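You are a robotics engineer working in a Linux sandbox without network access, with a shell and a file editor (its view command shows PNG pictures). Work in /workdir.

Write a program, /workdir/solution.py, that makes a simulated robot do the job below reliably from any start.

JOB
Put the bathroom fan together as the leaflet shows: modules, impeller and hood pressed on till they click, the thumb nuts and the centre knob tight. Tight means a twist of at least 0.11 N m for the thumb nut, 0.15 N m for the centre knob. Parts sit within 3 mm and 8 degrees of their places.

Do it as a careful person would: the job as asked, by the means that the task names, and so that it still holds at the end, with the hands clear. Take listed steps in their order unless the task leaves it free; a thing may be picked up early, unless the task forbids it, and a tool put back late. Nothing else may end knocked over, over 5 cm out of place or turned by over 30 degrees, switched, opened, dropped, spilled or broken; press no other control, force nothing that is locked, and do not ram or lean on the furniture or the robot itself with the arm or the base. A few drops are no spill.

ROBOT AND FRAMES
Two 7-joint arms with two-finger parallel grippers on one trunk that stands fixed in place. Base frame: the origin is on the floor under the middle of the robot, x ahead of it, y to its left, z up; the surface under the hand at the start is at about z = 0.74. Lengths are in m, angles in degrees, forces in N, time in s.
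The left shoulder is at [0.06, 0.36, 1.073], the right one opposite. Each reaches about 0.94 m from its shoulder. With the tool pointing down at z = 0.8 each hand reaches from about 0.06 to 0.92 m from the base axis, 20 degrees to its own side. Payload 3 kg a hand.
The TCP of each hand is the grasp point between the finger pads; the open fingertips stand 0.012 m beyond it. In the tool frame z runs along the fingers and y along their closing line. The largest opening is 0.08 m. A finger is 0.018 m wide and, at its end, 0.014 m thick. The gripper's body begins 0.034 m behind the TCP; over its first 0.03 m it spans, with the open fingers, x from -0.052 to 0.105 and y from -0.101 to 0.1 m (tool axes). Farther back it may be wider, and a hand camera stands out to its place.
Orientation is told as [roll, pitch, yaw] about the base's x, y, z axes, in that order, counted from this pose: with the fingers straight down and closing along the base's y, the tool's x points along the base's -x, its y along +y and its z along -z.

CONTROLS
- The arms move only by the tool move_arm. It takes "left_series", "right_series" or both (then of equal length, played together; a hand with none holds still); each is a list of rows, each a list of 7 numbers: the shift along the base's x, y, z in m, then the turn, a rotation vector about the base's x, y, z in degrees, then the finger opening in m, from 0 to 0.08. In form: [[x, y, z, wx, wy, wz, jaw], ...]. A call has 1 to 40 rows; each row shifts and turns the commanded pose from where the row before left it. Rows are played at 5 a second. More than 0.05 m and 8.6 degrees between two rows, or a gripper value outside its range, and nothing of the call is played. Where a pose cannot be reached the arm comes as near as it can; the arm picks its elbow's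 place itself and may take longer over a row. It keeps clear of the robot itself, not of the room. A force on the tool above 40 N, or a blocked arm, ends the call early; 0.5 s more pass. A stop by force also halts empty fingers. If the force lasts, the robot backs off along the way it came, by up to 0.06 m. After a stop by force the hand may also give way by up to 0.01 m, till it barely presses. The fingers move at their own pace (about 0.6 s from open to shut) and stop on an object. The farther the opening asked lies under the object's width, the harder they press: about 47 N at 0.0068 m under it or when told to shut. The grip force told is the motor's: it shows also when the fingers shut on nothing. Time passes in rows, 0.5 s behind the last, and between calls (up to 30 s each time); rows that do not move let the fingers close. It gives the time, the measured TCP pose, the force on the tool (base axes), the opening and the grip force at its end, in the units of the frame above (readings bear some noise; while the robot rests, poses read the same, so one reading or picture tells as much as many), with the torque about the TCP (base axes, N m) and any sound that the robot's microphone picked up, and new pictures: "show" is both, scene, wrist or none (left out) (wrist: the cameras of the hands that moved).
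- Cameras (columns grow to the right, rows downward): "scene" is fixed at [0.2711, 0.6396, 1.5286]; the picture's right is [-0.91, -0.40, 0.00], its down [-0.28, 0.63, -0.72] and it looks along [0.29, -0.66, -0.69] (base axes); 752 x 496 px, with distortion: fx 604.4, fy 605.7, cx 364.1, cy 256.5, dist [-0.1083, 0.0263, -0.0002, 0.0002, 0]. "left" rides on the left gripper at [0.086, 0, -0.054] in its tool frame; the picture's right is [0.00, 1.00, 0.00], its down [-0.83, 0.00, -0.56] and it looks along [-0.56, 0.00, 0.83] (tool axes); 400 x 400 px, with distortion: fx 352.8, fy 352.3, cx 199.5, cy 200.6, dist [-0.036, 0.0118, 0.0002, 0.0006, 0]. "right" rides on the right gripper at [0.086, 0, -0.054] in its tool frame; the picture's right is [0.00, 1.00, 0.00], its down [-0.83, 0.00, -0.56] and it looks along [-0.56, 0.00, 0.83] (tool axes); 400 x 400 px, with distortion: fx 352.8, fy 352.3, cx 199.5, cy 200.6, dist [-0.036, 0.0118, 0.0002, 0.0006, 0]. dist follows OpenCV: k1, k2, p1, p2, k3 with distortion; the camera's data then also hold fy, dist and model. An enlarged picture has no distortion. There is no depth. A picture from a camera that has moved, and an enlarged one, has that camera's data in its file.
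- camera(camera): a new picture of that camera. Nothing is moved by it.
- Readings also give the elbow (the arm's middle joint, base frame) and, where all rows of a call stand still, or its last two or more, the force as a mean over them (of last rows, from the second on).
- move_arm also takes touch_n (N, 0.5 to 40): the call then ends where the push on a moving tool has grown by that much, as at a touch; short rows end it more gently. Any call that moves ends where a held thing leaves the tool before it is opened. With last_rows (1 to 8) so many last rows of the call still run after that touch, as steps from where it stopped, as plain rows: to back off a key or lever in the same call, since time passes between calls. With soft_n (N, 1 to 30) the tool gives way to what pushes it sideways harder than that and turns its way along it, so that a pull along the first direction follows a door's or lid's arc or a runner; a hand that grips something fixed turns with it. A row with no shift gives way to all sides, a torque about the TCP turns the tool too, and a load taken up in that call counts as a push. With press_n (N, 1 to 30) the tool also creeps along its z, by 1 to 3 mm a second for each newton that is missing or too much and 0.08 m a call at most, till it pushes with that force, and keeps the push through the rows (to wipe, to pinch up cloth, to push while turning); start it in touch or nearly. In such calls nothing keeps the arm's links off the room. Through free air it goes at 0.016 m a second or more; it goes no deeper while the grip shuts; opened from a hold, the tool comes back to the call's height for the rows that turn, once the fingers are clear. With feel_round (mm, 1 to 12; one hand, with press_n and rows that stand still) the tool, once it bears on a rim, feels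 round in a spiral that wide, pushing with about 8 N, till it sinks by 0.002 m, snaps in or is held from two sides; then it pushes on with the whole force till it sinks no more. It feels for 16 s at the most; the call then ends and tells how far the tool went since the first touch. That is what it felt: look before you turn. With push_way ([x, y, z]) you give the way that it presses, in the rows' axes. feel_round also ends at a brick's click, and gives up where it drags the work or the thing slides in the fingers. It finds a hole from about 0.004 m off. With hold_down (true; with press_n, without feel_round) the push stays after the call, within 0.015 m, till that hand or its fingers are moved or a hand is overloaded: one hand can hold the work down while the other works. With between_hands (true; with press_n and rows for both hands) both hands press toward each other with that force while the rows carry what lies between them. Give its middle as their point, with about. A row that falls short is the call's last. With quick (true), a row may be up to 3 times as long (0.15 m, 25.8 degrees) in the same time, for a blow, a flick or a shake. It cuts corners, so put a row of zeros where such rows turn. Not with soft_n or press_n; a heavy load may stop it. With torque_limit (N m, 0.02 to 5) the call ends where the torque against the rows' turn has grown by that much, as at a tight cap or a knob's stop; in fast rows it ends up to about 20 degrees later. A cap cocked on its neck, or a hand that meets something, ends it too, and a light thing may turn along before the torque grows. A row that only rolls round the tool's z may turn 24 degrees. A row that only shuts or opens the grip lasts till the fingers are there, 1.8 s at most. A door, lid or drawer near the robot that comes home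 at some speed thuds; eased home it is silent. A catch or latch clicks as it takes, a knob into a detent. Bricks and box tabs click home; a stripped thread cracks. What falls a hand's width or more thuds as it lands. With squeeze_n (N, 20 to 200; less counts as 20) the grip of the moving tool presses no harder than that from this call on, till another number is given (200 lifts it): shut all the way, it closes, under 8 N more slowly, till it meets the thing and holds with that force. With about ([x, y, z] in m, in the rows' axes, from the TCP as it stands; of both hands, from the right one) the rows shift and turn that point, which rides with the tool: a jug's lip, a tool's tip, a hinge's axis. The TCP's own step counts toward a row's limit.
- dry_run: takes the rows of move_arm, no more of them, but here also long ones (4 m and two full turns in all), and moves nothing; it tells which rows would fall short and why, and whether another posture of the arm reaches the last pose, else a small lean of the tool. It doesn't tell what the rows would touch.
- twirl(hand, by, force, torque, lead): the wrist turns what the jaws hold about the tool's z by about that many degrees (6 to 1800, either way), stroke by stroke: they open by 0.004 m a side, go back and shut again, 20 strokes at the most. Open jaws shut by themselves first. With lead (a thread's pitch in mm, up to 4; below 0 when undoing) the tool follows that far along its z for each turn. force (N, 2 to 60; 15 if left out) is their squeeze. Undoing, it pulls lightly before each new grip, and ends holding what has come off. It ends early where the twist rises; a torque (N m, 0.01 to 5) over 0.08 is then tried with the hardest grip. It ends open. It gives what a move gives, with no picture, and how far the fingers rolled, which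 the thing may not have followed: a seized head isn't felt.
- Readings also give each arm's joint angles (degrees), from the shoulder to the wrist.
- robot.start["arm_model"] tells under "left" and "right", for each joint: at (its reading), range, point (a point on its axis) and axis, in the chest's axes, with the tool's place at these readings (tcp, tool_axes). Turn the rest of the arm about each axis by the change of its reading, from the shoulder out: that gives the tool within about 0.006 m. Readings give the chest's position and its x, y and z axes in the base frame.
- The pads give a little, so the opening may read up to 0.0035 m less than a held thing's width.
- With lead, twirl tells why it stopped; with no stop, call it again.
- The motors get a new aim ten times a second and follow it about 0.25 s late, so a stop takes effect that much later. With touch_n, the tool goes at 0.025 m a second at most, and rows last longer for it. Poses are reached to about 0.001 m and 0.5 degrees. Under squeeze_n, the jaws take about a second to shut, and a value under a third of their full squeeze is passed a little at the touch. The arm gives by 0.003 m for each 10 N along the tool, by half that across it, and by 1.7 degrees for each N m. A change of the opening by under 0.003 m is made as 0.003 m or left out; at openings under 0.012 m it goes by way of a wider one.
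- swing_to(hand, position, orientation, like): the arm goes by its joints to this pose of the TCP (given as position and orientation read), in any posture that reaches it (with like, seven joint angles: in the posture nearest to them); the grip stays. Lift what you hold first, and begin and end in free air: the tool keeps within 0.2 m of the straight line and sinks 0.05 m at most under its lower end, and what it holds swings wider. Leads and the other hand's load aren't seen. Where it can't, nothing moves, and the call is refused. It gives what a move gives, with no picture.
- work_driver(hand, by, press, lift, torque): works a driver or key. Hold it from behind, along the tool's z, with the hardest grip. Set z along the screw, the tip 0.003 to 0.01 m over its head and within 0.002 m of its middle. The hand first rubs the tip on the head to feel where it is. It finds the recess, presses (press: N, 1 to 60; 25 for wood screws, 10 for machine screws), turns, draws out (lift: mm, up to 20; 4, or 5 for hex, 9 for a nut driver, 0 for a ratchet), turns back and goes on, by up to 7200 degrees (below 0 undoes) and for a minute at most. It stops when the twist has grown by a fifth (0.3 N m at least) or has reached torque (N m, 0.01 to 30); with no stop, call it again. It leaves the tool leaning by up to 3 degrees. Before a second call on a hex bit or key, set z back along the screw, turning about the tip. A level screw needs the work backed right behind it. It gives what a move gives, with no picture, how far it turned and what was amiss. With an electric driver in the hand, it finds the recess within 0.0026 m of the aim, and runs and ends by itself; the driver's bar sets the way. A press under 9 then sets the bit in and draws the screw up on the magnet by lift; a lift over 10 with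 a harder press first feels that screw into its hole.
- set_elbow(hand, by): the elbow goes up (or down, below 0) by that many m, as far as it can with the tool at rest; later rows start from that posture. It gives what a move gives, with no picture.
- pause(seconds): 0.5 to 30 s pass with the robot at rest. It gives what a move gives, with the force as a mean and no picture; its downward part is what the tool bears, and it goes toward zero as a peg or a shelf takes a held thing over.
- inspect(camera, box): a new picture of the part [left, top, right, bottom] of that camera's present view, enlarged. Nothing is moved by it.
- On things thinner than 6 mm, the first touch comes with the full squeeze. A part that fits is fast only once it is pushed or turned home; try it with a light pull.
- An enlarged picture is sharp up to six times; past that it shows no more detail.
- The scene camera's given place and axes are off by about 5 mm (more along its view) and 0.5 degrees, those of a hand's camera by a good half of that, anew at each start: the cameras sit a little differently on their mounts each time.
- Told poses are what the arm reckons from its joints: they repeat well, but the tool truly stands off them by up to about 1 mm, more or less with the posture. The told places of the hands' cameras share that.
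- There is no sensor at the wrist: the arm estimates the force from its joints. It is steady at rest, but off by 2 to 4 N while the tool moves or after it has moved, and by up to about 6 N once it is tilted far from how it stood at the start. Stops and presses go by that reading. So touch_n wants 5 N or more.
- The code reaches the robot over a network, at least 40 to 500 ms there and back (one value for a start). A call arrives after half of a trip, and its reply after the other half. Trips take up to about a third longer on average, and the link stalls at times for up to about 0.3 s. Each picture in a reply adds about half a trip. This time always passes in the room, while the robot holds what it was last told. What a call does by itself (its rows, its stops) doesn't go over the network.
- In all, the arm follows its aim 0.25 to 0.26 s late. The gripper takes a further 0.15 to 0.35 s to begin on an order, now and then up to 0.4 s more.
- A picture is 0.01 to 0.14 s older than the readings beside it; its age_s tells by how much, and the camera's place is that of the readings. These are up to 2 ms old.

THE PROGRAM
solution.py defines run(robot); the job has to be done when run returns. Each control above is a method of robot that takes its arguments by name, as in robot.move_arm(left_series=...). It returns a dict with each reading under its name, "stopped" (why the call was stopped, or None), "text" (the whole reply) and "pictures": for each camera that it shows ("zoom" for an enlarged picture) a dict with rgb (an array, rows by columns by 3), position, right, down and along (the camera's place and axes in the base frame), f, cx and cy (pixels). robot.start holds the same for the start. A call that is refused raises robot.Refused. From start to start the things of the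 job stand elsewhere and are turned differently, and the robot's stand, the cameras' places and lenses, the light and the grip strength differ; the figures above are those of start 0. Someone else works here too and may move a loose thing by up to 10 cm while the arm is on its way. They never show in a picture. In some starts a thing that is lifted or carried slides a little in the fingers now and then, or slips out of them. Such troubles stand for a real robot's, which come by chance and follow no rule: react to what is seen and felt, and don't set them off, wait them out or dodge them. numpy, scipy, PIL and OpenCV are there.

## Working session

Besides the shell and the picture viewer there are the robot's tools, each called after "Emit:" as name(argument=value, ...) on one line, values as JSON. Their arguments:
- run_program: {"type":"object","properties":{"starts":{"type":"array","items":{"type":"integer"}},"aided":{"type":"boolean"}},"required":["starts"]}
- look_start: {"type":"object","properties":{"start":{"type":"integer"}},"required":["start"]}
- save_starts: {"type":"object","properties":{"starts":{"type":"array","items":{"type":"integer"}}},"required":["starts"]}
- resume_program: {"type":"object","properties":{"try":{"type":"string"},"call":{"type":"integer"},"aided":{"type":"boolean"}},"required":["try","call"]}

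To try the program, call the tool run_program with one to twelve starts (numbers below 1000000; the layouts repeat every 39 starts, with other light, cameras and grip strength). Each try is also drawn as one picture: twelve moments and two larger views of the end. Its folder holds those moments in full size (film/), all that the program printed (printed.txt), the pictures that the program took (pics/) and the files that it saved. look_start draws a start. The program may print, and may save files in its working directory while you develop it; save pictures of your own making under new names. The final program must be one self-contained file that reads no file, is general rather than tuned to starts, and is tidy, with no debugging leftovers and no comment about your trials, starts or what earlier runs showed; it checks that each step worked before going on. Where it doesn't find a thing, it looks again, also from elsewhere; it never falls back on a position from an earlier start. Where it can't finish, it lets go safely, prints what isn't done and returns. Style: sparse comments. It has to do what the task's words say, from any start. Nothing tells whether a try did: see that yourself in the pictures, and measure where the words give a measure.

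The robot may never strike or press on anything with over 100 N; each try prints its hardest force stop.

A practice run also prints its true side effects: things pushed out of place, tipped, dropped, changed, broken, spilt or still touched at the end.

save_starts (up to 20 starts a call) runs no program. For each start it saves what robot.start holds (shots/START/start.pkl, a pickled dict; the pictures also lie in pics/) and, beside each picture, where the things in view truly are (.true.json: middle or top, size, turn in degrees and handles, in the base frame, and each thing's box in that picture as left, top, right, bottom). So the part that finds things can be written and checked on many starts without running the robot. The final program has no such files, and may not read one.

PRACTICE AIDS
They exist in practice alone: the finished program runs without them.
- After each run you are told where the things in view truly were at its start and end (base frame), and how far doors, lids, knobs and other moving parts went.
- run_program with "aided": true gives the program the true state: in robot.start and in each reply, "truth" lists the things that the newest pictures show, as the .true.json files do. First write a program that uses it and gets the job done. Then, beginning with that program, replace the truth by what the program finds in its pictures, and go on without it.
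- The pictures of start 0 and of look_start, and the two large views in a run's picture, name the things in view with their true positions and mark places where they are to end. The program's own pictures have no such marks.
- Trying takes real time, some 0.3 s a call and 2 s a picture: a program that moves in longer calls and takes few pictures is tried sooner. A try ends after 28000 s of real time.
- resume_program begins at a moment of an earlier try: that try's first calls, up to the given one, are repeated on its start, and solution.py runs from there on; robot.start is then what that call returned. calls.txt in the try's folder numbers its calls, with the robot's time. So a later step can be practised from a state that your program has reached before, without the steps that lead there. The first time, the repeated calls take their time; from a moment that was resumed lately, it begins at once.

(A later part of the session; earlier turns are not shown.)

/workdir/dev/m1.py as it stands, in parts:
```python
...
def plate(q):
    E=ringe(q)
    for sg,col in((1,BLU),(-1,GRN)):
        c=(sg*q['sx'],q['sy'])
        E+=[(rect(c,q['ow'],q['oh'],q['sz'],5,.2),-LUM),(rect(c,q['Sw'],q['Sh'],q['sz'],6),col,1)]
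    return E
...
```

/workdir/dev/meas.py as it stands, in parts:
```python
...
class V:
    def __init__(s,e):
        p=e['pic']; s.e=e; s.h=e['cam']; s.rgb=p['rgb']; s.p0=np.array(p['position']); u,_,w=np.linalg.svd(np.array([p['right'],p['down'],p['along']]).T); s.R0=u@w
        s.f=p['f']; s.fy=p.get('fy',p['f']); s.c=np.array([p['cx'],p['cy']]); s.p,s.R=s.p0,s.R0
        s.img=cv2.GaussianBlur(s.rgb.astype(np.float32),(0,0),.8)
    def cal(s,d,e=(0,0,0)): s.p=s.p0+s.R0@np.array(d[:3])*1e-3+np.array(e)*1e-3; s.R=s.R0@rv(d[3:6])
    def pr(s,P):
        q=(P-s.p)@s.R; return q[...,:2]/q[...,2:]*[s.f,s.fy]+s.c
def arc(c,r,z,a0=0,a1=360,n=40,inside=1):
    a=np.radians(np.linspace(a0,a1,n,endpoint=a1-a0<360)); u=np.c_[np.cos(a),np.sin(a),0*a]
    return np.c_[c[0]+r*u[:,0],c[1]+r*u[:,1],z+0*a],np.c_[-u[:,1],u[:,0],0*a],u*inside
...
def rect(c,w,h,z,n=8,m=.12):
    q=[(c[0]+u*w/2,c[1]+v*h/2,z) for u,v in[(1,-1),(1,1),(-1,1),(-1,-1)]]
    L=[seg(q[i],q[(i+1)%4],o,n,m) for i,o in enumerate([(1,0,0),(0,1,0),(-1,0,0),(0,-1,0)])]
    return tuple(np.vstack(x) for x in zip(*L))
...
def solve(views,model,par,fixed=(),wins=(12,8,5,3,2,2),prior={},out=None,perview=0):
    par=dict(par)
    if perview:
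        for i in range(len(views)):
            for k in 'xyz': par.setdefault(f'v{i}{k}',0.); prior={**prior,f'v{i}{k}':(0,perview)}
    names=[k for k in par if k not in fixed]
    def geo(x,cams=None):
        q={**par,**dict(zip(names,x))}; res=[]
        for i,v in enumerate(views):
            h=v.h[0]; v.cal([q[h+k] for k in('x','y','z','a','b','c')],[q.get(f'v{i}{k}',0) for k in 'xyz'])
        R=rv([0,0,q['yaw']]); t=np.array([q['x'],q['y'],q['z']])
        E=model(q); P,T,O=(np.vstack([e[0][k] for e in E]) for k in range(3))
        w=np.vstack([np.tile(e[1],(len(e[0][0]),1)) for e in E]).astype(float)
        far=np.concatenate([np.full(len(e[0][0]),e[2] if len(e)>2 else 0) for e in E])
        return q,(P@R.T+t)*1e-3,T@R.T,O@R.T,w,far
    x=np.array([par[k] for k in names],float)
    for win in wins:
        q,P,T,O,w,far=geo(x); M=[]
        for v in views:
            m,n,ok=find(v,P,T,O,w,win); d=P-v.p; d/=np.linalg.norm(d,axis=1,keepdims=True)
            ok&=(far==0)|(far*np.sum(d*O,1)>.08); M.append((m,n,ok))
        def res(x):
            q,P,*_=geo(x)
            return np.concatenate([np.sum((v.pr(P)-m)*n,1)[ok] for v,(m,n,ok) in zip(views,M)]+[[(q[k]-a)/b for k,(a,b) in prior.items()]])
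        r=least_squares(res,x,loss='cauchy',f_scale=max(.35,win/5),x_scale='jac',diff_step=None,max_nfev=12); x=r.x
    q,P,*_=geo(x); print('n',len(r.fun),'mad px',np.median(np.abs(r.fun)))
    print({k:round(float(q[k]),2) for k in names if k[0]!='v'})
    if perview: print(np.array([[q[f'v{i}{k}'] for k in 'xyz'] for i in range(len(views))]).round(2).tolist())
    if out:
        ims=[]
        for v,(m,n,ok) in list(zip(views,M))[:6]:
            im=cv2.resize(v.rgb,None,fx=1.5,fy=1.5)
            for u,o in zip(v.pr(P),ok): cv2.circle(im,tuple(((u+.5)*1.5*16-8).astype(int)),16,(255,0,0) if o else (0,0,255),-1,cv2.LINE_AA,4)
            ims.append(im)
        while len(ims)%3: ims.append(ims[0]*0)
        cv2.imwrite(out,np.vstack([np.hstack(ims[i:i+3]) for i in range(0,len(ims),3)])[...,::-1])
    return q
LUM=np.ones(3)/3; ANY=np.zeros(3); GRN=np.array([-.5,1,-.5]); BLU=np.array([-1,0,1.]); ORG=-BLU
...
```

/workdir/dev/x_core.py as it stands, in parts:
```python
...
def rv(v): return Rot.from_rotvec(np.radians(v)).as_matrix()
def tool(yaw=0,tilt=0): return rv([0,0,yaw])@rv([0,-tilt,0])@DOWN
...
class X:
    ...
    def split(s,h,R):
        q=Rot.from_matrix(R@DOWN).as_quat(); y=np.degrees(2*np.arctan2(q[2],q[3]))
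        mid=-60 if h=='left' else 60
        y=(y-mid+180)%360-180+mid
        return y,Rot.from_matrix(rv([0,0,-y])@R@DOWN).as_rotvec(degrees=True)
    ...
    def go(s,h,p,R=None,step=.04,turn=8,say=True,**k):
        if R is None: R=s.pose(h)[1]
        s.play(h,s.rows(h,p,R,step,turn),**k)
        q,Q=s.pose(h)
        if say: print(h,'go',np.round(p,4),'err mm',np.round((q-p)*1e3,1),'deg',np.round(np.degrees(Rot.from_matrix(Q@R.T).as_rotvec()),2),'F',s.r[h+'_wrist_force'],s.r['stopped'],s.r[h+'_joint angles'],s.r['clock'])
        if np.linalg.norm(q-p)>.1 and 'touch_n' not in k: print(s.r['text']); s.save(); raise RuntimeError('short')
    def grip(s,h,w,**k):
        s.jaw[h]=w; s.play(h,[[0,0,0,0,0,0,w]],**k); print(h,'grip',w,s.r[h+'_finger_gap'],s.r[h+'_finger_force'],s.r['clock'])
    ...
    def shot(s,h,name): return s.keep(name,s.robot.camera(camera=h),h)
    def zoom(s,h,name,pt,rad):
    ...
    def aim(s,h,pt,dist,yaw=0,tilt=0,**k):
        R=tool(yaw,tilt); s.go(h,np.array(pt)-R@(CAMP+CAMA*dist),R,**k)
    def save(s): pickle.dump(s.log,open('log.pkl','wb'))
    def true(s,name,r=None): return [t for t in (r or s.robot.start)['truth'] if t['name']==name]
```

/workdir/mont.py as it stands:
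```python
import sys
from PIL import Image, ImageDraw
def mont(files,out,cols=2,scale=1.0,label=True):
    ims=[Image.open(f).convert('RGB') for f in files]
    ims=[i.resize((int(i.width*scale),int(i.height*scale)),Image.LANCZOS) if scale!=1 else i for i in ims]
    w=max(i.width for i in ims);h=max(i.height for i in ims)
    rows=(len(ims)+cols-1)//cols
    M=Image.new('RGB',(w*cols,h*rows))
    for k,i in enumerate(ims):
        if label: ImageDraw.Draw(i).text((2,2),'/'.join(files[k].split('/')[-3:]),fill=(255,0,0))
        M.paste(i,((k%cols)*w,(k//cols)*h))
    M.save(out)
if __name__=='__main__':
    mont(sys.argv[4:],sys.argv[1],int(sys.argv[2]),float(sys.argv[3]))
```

View /workdir/tmp/a.png

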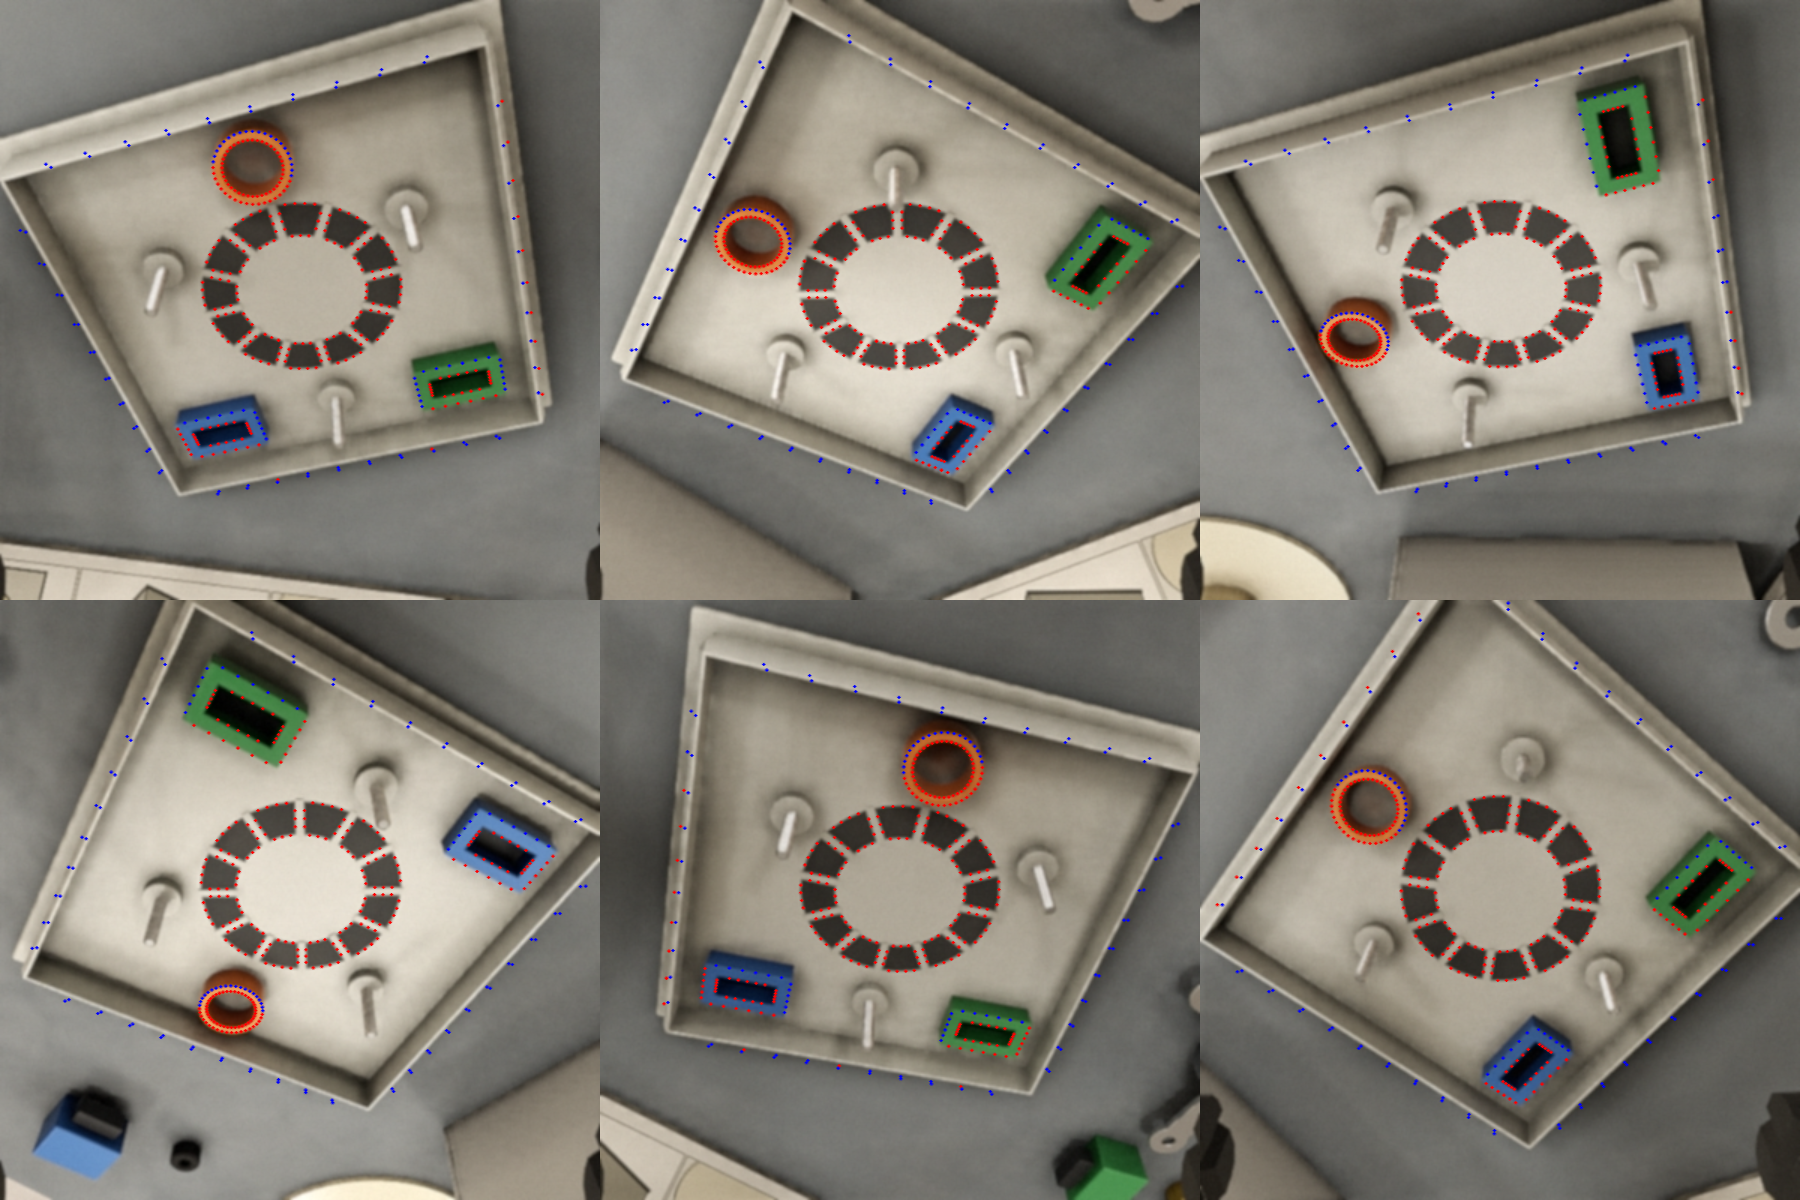

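```bash
cd /workdir; cat > dev/e2.py <<'E'
def run(robot):
    x=X(robot); T=lambda n,i=0:np.array(x.true(n)[i]['centre'])
    # right hand seen by the left camera, held level
    x.go('right',[.55,-.22,1.0],tool(0))
    R=np.array([[0,0,1.],[1,0,0],[0,1,0]]).T
    x.go('left',[.55,.28,1.12],tool(-90,0))
    x.go('left',[.55,.17,1.1],tool(-90,50))
    for i,yaw in enumerate([0,90,180]):
        x.go('right',[.55,-.2,1.03],tool(yaw)); x.shot('left',f'hand{i}'); x.zoom('left',f'handz{i}',[.55,-.2,1.06],.13); x.zoom('left',f'handf{i}',[.55,-.2,1.045],.06)
        x.zoom('scene',f'hands{i}',[.55,-.2,1.12],.2)
    x.go('right',[.55,-.2,1.03],tool(0)); x.grip('right',.02); x.zoom('left','handf3',[.55,-.2,1.045],.06); x.shot('right','own20')
    x.go('right',[.55,-.2,1.03],tool(90)); x.zoom('left','handf4',[.55,-.2,1.045],.06); x.grip('right',0); x.shot('right','own0'); x.grip('right',.08)
    x.go('right',[.45,-.45,1.1],tool(0))
    x.go('left',[.55,.2,1.1],tool(0,0))
    P=T('fan back plate'); P[2]=.745; Rp=rv([0,0,-74.4])
    for i,(yaw,tilt,d) in enumerate([(0,0,.27),(-90,0,.27),(-160,0,.27),(30,12,.27),(-60,18,.27)]):
        x.aim('left',P,d,yaw,tilt); x.robot.pause(seconds=.5)
        for j,q in enumerate([(0,0,0),(-.05,.06,.01),(.05,.06,.01),(.048,-.045,.01),(-.048,-.045,.01),(0,.06,.01),(0,-.06,.01)]):
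            x.zoom('left',f'pm{i}_{j}',P+Rp@q,.047)
    x.save()
E
cat dev/x_core.py dev/e2.py > solution.py
```

```text
(no output)
```

Emit:
run_program(starts=[0], aided=true)

```text
start 0: the program ran to its end; ended at 85 s after 74 calls; force stops 0; side effects: none; picture: runs/007_start0/film.png
truly, at the start (base frame, m): fan back plate middle [0.643, -0.136, 0.758], turned -74.0 degrees; rubber bush middle [0.507, 0.246, 0.745], turned -17.0 degrees; rubber bush middle [0.482, -0.21, 0.745], turned 127.0 degrees; rubber bush middle [0.508, 0.056, 0.745], turned -85.0 degrees; fan motor middle [0.659, 0.05, 0.769], turned -90.0 degrees; capacitor middle [0.457, -0.005, 0.757], turned -139.0 degrees; filter mat middle [0.864, -0.491, 0.748], turned 101.0 degrees; front disc middle [0.486, -0.35, 0.748], turned 80.0 degrees; thumb nut middle [0.501, 0.133, 0.746], turned -161.0 degrees; thumb nut middle [0.742, 0.102, 0.746], turned 144.0 degrees; thumb nut middle [0.525, 0.021, 0.746], turned 91.0 degrees; impeller middle [0.732, 0.26, 0.753], turned -150.0 degrees; timer module middle [0.743, 0.039, 0.751], turned -174.0 degrees; humidity module middle [0.469, -0.158, 0.751], turned -82.0 degrees; fan hood middle [0.675, -0.385, 0.801], turned -91.0 degrees; centre knob middle [0.491, -0.534, 0.749], turned 58.0 degrees
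truly, at the end (base frame, m): fan back plate middle [0.643, -0.136, 0.758], turned -74.0 degrees; rubber bush middle [0.507, 0.246, 0.745], turned -17.0 degrees; rubber bush middle [0.482, -0.21, 0.745], turned 127.0 degrees; rubber bush middle [0.508, 0.056, 0.745], turned -85.0 degrees; fan motor middle [0.659, 0.05, 0.769], turned -90.0 degrees; capacitor middle [0.457, -0.005, 0.757], turned -139.0 degrees; filter mat middle [0.864, -0.491, 0.748], turned 101.0 degrees; front disc middle [0.486, -0.35, 0.748], turned 80.0 degrees; thumb nut middle [0.501, 0.133, 0.746], turned -161.0 degrees; thumb nut middle [0.742, 0.102, 0.746], turned 144.0 degrees; thumb nut middle [0.525, 0.021, 0.746], turned 91.0 degrees; impeller middle [0.732, 0.26, 0.753], turned -150.0 degrees; timer module middle [0.743, 0.039, 0.751], turned -174.0 degrees; humidity module middle [0.469, -0.158, 0.751], turned -82.0 degrees; fan hood middle [0.675, -0.385, 0.801], turned -91.0 degrees; centre knob middle [0.491, -0.534, 0.749], turned 58.0 degrees
right go [ 0.55 -0.22  1.  ] err mm [-0.2  0.7  0.3] deg [-0.1  0.2  0. ] F [0.4, -0.2, -0.3] None [6.1, -1.3, 9.9, 131.3, 0.2, 50.3, 15.8] 1.5
left go [0.55 0.28 1.12] err mm [ 0.4  0.5 -0.1] deg [-0.1  0.2 -0.3] F [-0.5, 0.0, 0.1] None [30.7, -11.2, -20.2, 123.1, -4.0, 67.7, -77.9] 4.8
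left go [0.55 0.17 1.1 ] err mm [-0.2 -0.8 -0.1] deg [0.3 0.  0.4] F [-1.0, -2.0, 0.8] None [38.0, -8.2, -29.0, 130.1, 53.8, 60.9, -110.0] 7.0
right go [ 0.55 -0.2   1.03] err mm [0.3 0.2 0.3] deg [-0.1  0.1  0. ] F [1.7, -0.8, 0.6] None [7.1, -2.8, 10.9, 128.2, 0.6, 54.7, 17.7] 8.0
right go [ 0.55 -0.2   1.03] err mm [ 0.6 -0.2  0.5] deg [-0.1  0.2  0.1] F [0.6, -1.3, 0.6] None [9.2, -2.7, 8.8, 128.0, 0.5, 54.9, -72.4] 13.3
right go [ 0.55 -0.2   1.03] err mm [0.6 0.2 0.5] deg [ 0.   0.4 -0.1] F [1.9, -1.0, 2.0] None [11.2, -2.6, 6.8, 127.9, 0.5, 55.1, -162.2] 18.5
right go [ 0.55 -0.2   1.03] err mm [ 0.5 -0.7 -0.3] deg [ 0.1  0.1 -0.2] F [0.4, 0.6, -0.4] None [7.2, -2.8, 10.6, 128.2, 0.7, 54.6, 17.6] 26.1
right grip 0.02 0.0198 0.0 27.9
right go [ 0.55 -0.2   1.03] err mm [ 0.2  0.1 -0.4] deg [-0.2 -0.2  0. ] F [1.7, 0.0, -0.6] None [9.5, -2.9, 8.6, 128.4, 0.3, 54.3, -72.1] 32.1
right grip 0 0.0 36.5 34.0
right grip 0.08 0.0799 0.1 36.4
right go [ 0.45 -0.45  1.1 ] err mm [-0.8 -0.1  0.6] deg [ 0.2 -0.1 -0.1] F [2.4, -0.4, 1.2] None [-12.6, -27.5, -0.4, 141.9, 0.0, 65.5, -12.9] 39.6
left go [0.55 0.2  1.1 ] err mm [-0.1  0.6 -0.2] deg [ 0.  -0.2  0. ] F [0.6, -0.7, -0.5] None [14.0, -6.8, 3.9, 122.2, 0.4, 64.5, 17.7] 43.2
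left go [ 0.5776 -0.136   0.9146] err mm [-0.  -1.3  0.3] deg [ 0.1 -0.  -0.1] F [0.2, -0.6, 1.9] None [36.0, 39.9, 10.1, 84.0, -7.8, 56.9, 48.0] 46.1
left go [ 0.643  -0.0706  0.9146] err mm [ 0.5  0.7 -0.5] deg [-0.1  0.2 -0.2] F [0.1, -0.2, 1.0] None [18.2, 43.5, 24.1, 81.2, -18.9, 59.4, -44.0] 53.9
left go [ 0.7044 -0.1136  0.9146] err mm [ 0.1 -0.1  1. ] deg [ 0.1  -0.28  0.1 ] F [-0.2, 0.7, 2.5] None [24.3, 66.6, 30.5, 40.7, -28.8, 77.6, -115.7] 61.5
left go [ 0.5571 -0.1856  0.8973] err mm [0.7 0.  0.4] deg [-0.17 -0.1   0.56] F [0.4, -0.3, -0.4] None [51.6, 43.8, -2.2, 80.1, -12.7, 54.7, 87.8] 72.0
left go [ 0.5857 -0.0368  0.8861] err mm [-1.1 -0.5 -0.7] deg [-0.17 -0.1  -0.4 ] F [-0.6, 0.9, 0.4] None [8.2, 30.9, 28.2, 115.5, -14.6, 21.1, -16.5] 80.0
```

```bash
cd /workdir; R=$(ls -d runs/* | tail -1); echo $R; cp -r $R data_e2; cut -c1-180 $R/printed.txt; python3 mont.py tmp/a.png 4 1.1 $R/x_hand{,z,f}?.png $R/x_own*.png; python3 mont.py tmp/b.png 2 1 $R/x_hands?.png 
```

```text
runs/007_start0
right go [ 0.55 -0.22  1.  ] err mm [-0.2  0.7  0.3] deg [-0.1  0.2  0. ] F [0.4, -0.2, -0.3] None [6.1, -1.3, 9.9, 131.3, 0.2, 50.3, 15.8] 1.5
left go [0.55 0.28 1.12] err mm [ 0.4  0.5 -0.1] deg [-0.1  0.2 -0.3] F [-0.5, 0.0, 0.1] None [30.7, -11.2, -20.2, 123.1, -4.0, 67.7, -77.9] 4.8
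left go [0.55 0.17 1.1 ] err mm [-0.2 -0.8 -0.1] deg [0.3 0.  0.4] F [-1.0, -2.0, 0.8] None [38.0, -8.2, -29.0, 130.1, 53.8, 60.9, -110.0] 7.0
right go [ 0.55 -0.2   1.03] err mm [0.3 0.2 0.3] deg [-0.1  0.1  0. ] F [1.7, -0.8, 0.6] None [7.1, -2.8, 10.9, 128.2, 0.6, 54.7, 17.7] 8.0
right go [ 0.55 -0.2   1.03] err mm [ 0.6 -0.2  0.5] deg [-0.1  0.2  0.1] F [0.6, -1.3, 0.6] None [9.2, -2.7, 8.8, 128.0, 0.5, 54.9, -72.4] 13.3
right go [ 0.55 -0.2   1.03] err mm [0.6 0.2 0.5] deg [ 0.   0.4 -0.1] F [1.9, -1.0, 2.0] None [11.2, -2.6, 6.8, 127.9, 0.5, 55.1, -162.2] 18.5
right go [ 0.55 -0.2   1.03] err mm [ 0.5 -0.7 -0.3] deg [ 0.1  0.1 -0.2] F [0.4, 0.6, -0.4] None [7.2, -2.8, 10.6, 128.2, 0.7, 54.6, 17.6] 26.1
right grip 0.02 0.0198 0.0 27.9
right go [ 0.55 -0.2   1.03] err mm [ 0.2  0.1 -0.4] deg [-0.2 -0.2  0. ] F [1.7, 0.0, -0.6] None [9.5, -2.9, 8.6, 128.4, 0.3, 54.3, -72.1] 32.1
right grip 0 0.0 36.5 34.0
right grip 0.08 0.0799 0.1 36.4
right go [ 0.45 -0.45  1.1 ] err mm [-0.8 -0.1  0.6] deg [ 0.2 -0.1 -0.1] F [2.4, -0.4, 1.2] None [-12.6, -27.5, -0.4, 141.9, 0.0, 65.5, -12.9] 39.6
left go [0.55 0.2  1.1 ] err mm [-0.1  0.6 -0.2] deg [ 0.  -0.2  0. ] F [0.6, -0.7, -0.5] None [14.0, -6.8, 3.9, 122.2, 0.4, 64.5, 17.7] 43.2
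left go [ 0.5776 -0.136   0.9146] err mm [-0.  -1.3  0.3] deg [ 0.1 -0.  -0.1] F [0.2, -0.6, 1.9] None [36.0, 39.9, 10.1, 84.0, -7.8, 56.9, 48.0] 46.1
left go [ 0.643  -0.0706  0.9146] err mm [ 0.5  0.7 -0.5] deg [-0.1  0.2 -0.2] F [0.1, -0.2, 1.0] None [18.2, 43.5, 24.1, 81.2, -18.9, 59.4, -44.0] 53.9
left go [ 0.7044 -0.1136  0.9146] err mm [ 0.1 -0.1  1. ] deg [ 0.1  -0.28  0.1 ] F [-0.2, 0.7, 2.5] None [24.3, 66.6, 30.5, 40.7, -28.8, 77.6, -115.7] 61.5
left go [ 0.5571 -0.1856  0.8973] err mm [0.7 0.  0.4] deg [-0.17 -0.1   0.56] F [0.4, -0.3, -0.4] None [51.6, 43.8, -2.2, 80.1, -12.7, 54.7, 87.8] 72.0
left go [ 0.5857 -0.0368  0.8861] err mm [-1.1 -0.5 -0.7] deg [-0.17 -0.1  -0.4 ] F [-0.6, 0.9, 0.4] None [8.2, 30.9, 28.2, 115.5, -14.6, 21.1, -16.5] 80.0
```

View /workdir/tmp/a.png

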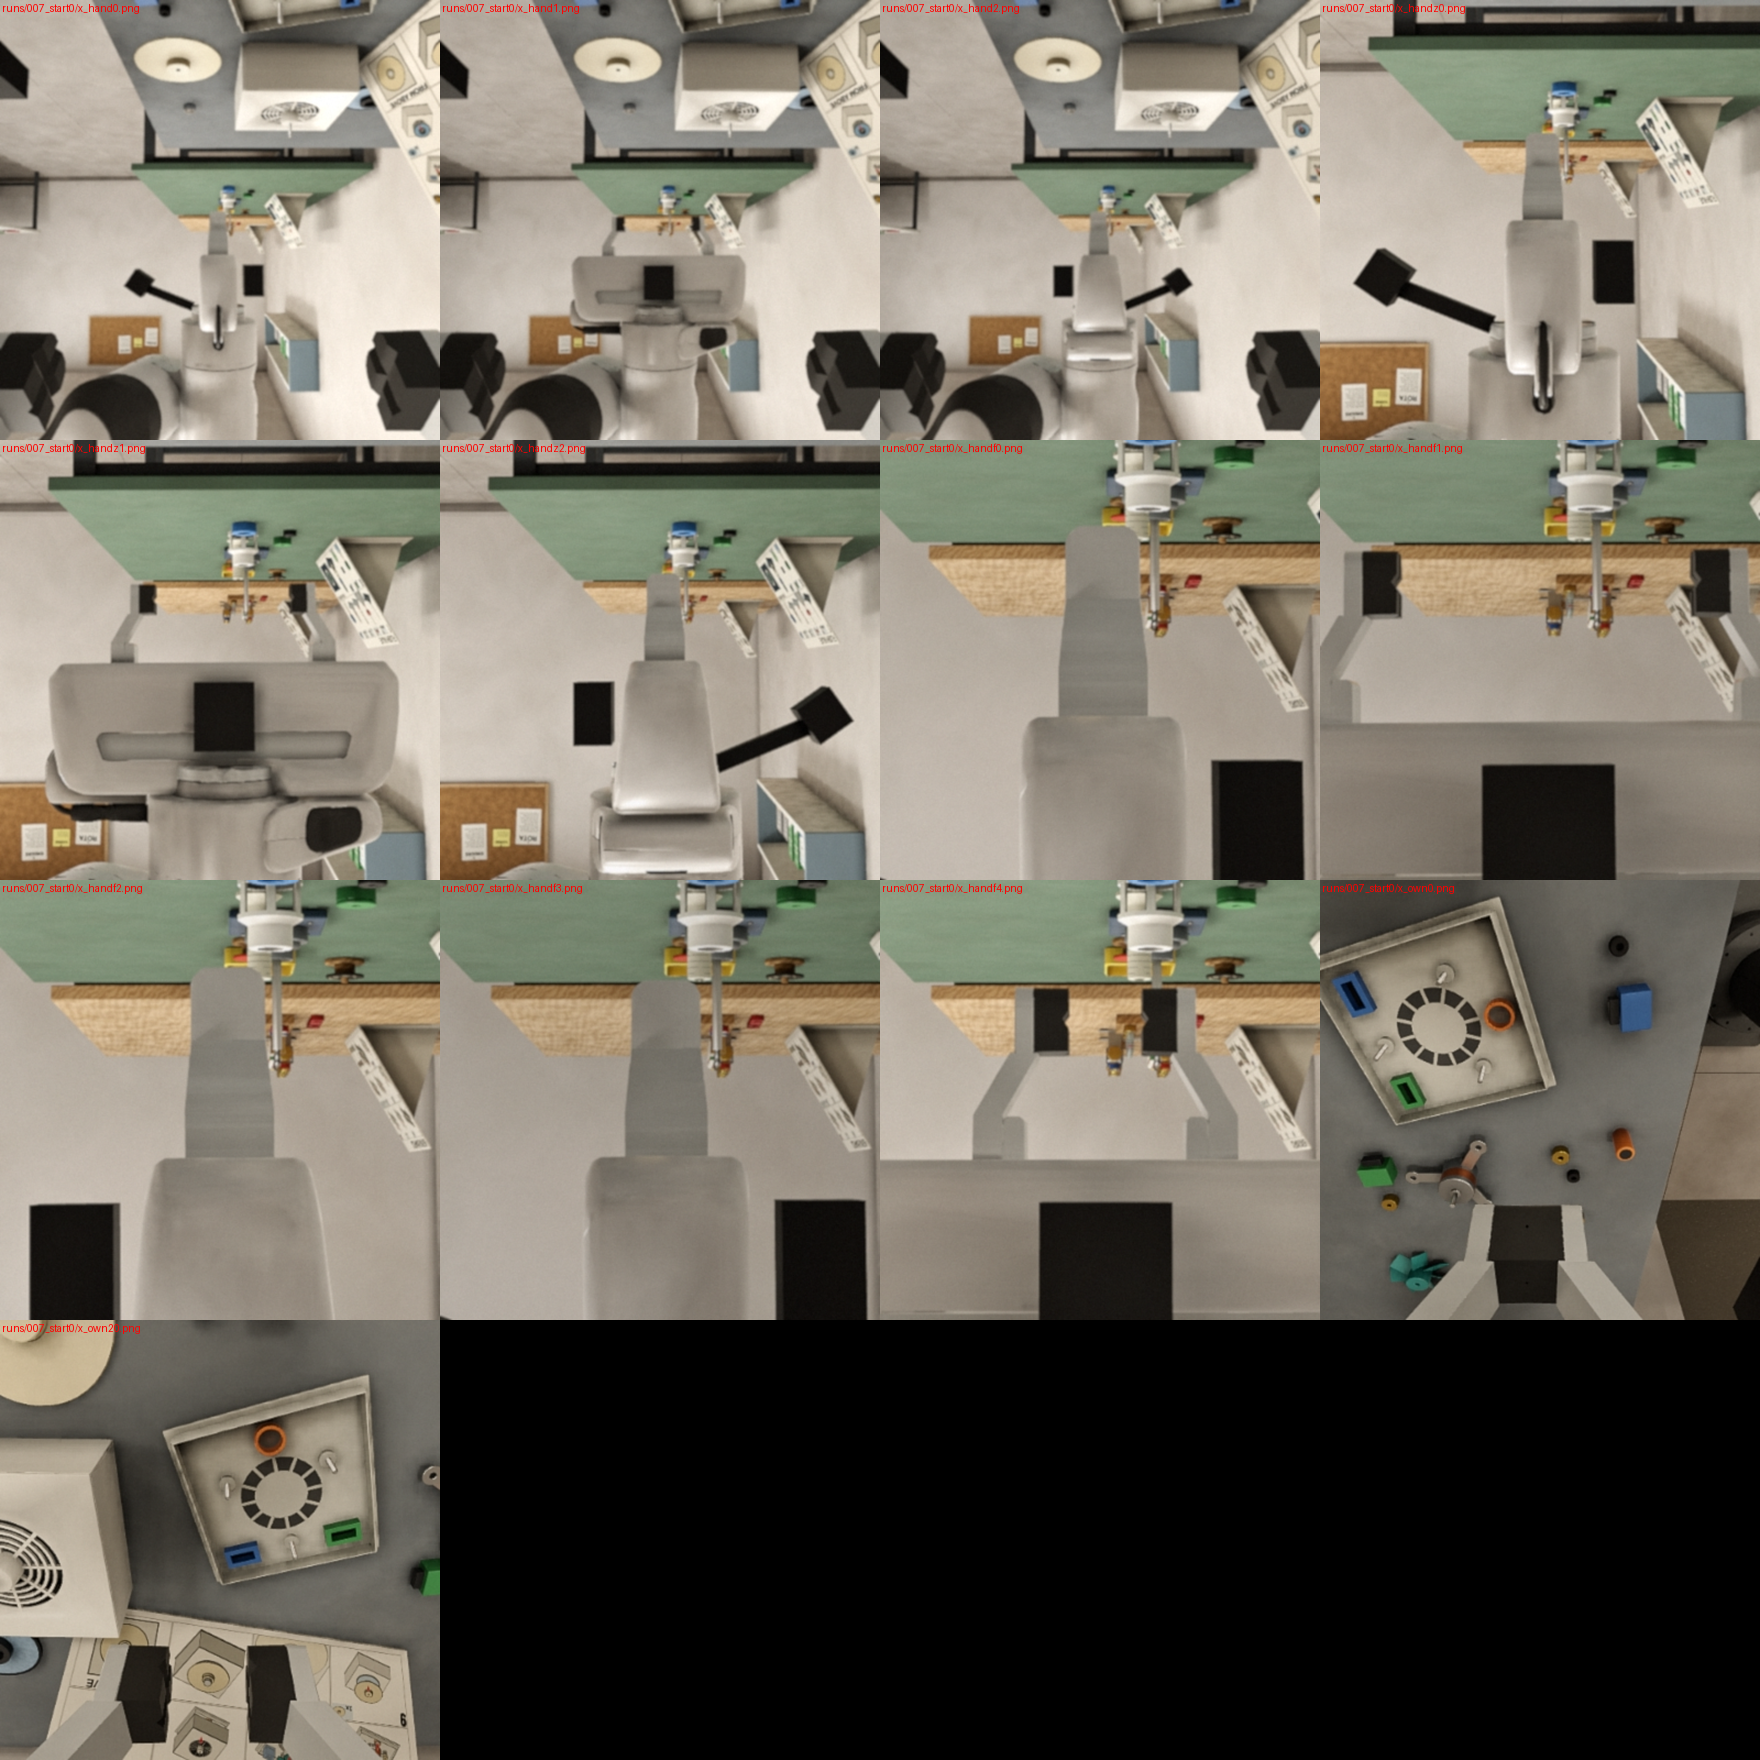

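```bash
cd /workdir/dev; cat > m3.py <<'E'
from m1 import *
L=pickle.load(open('../data_e2/log.pkl','rb'))
q=pickle.load(open('../tmp/q2.pkl','rb'))
q={k:v for k,v in q.items() if k[0]!='v'}
ims=[]
for n in('handz0','handz1','handf4'):
    e=[e for e in L if e['name']==n][0]; v=V(e); v.cal([q['l'+k] for k in 'xyzabc'])
    c=np.array(e['pose']['right_position']); g=np.arange(-130,130,.4) if n!='handf4' else np.arange(-65,65,.2); X,Z=np.meshgrid(g,-g+(50 if n!='handf4' else 20))
    P=c+np.dstack([X,0*X,Z])*1e-3; uv=v.pr(P).astype(np.float32); im=cv2.remap(v.rgb,uv[...,0],uv[...,1],cv2.INTER_CUBIC)
    im[np.abs((Z[:,0]+5)%10-5)<.11,::3]=[255,0,0]; im[::3,np.abs((g+5)%10-5)<.11]=[255,0,0]; im[np.abs(Z[:,0])<.11]=[0,0,255]; im[:,np.abs(g)<.11]=[0,0,255]; ims.append(im)
cv2.imwrite('../tmp/a.png',np.hstack(ims)[...,::-1])
E
python3 m3.py
python3 - <<'E'
s=open('meas.py').read()
s=s.replace("for i in range(len(views)):\n            for k in 'xyz': par.setdefault(f'v{i}{k}',0.); prior={**prior,f'v{i}{k}':(0,perview)}","for v in views:\n            for k in 'xyzabc': par.setdefault(f'v{v.g}{k}',0.); prior={**prior,f'v{v.g}{k}':(0,perview*(1 if k in 'xyz' else .15))}")
s=s.replace("v.cal([q[h+k] for k in('x','y','z','a','b','c')],[q.get(f'v{i}{k}',0) for k in 'xyz'])","v.cal([q[h+k]+q.get(f'v{v.g}{k}',0) for k in 'xyzabc']); v.c=v.c0+q.get('pc',0)")
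s=s.replace("s.p,s.R=s.p0,s.R0\n","s.p,s.R=s.p0,s.R0; s.c0=s.c; s.g=e['name'].split('_')[0].rstrip('c')\n")
s=s.replace("[[q[f'v{i}{k}'] for k in 'xyz'] for i in range(len(views))]","[[q[f'v{g}{k}'] for k in 'xyzabc'] for g in sorted({v.g for v in views})]")
s=s.replace("list(zip(views,M))[:6]","list(zip(views,M))[:9]")
open('meas.py','w').write(s)
E
cat > m4.py <<'E'
from m1 import *
L=pickle.load(open('../data_e2/log.pkl','rb'))
q=pickle.load(open('../tmp/q2.pkl','rb'))
q={k:v for k,v in q.items() if k[0]!='v'}
vs=[V(e) for e in L if e['name'].startswith('pm')]
pri={h+k:(0,3 if k in'xyz' else .3) for h in 'l' for k in 'xyzabc'}
R=['r'+k for k in 'xyzabc']
q.update(pc=0,sr=56,br=8,bz=9,tz=37,tr=1.6,rZ=18,rw=165,rW=168,bw=182,Bz=3.5,zs=4)
def pl2(q):
    E=plate(q)
    for a in(90,210,330):
        c=q['sr']*np.array([np.cos(np.radians(a)),np.sin(np.radians(a))])
        E+=[(arc(c,q['br'],q['bz'],n=24),ANY,-1),(arc(c,q['tr'],q['tz'],n=16),ANY)]
    return E+[(rect((0,0),q['rw'],q['rw'],q['rZ'],30,.03),-LUM),(rect((0,0),q['rW'],q['rW'],q['rZ'],30,.03),LUM,1),(rect((0,0),q['bw'],q['bw'],q['Bz'],30,.03),LUM,-1)]
ex=['sr','br','bz','tz','tr','rZ','rw','rW','bw','Bz']
q=solve(vs,plate,q,fixed=['z','zs']+R+ex,wins=(8,5,3,2),prior=pri,perview=.3)
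q=solve(vs,pl2,q,fixed=[k for k in q if k not in ex],wins=(12,8,6,4,3),out='../tmp/b.png')
pickle.dump(q,open('../tmp/q4.pkl','wb'))
E
time python3 m4.py
```

```text
n 3689 mad px 0.2627453217667158
{'lx': 1.25, 'ly': 0.21, 'lz': -0.09, 'la': -0.44, 'lb': -0.02, 'lc': 0.25, 'x': 643.81, 'y': -135.01, 'yaw': -74.27, 'ro': 40.54, 'ri': 26.43, 'sw': 1.57, 'cy': -62.16, 'co': 13.85, 'ci': 10.74, 'cz': 15.51, 'sx': 54.01, 'sy': 58.06, 'ow': 25.56, 'oh': 11.21, 'sz': 13.8, 'Sw': 36.29, 'Sh': 22.11, 'pc': -0.19}
[[-0.04, 0.22, 0.03, -0.01, -0.01, -0.01], [0.11, -0.09, -0.0, -0.0, 0.01, 0.01], [0.02, 0.02, 0.22, 0.13, -0.0, 0.01], [0.01, 0.0, -0.02, -0.0, -0.08, -0.05], [-0.06, -0.02, -0.11, 0.01, 0.0, 0.08]]
n 5991 mad px 0.3882998857104677
{'rw': 166.57, 'bw': 187.37, 'bz': 9.28, 'rZ': 19.48, 'rW': 169.25, 'sr': 56.01, 'br': 7.85, 'tz': 37.5, 'tr': 1.54, 'Bz': 3.5}
real	0m11.205s
user	0m15.860s
sys	0m0.182s
```

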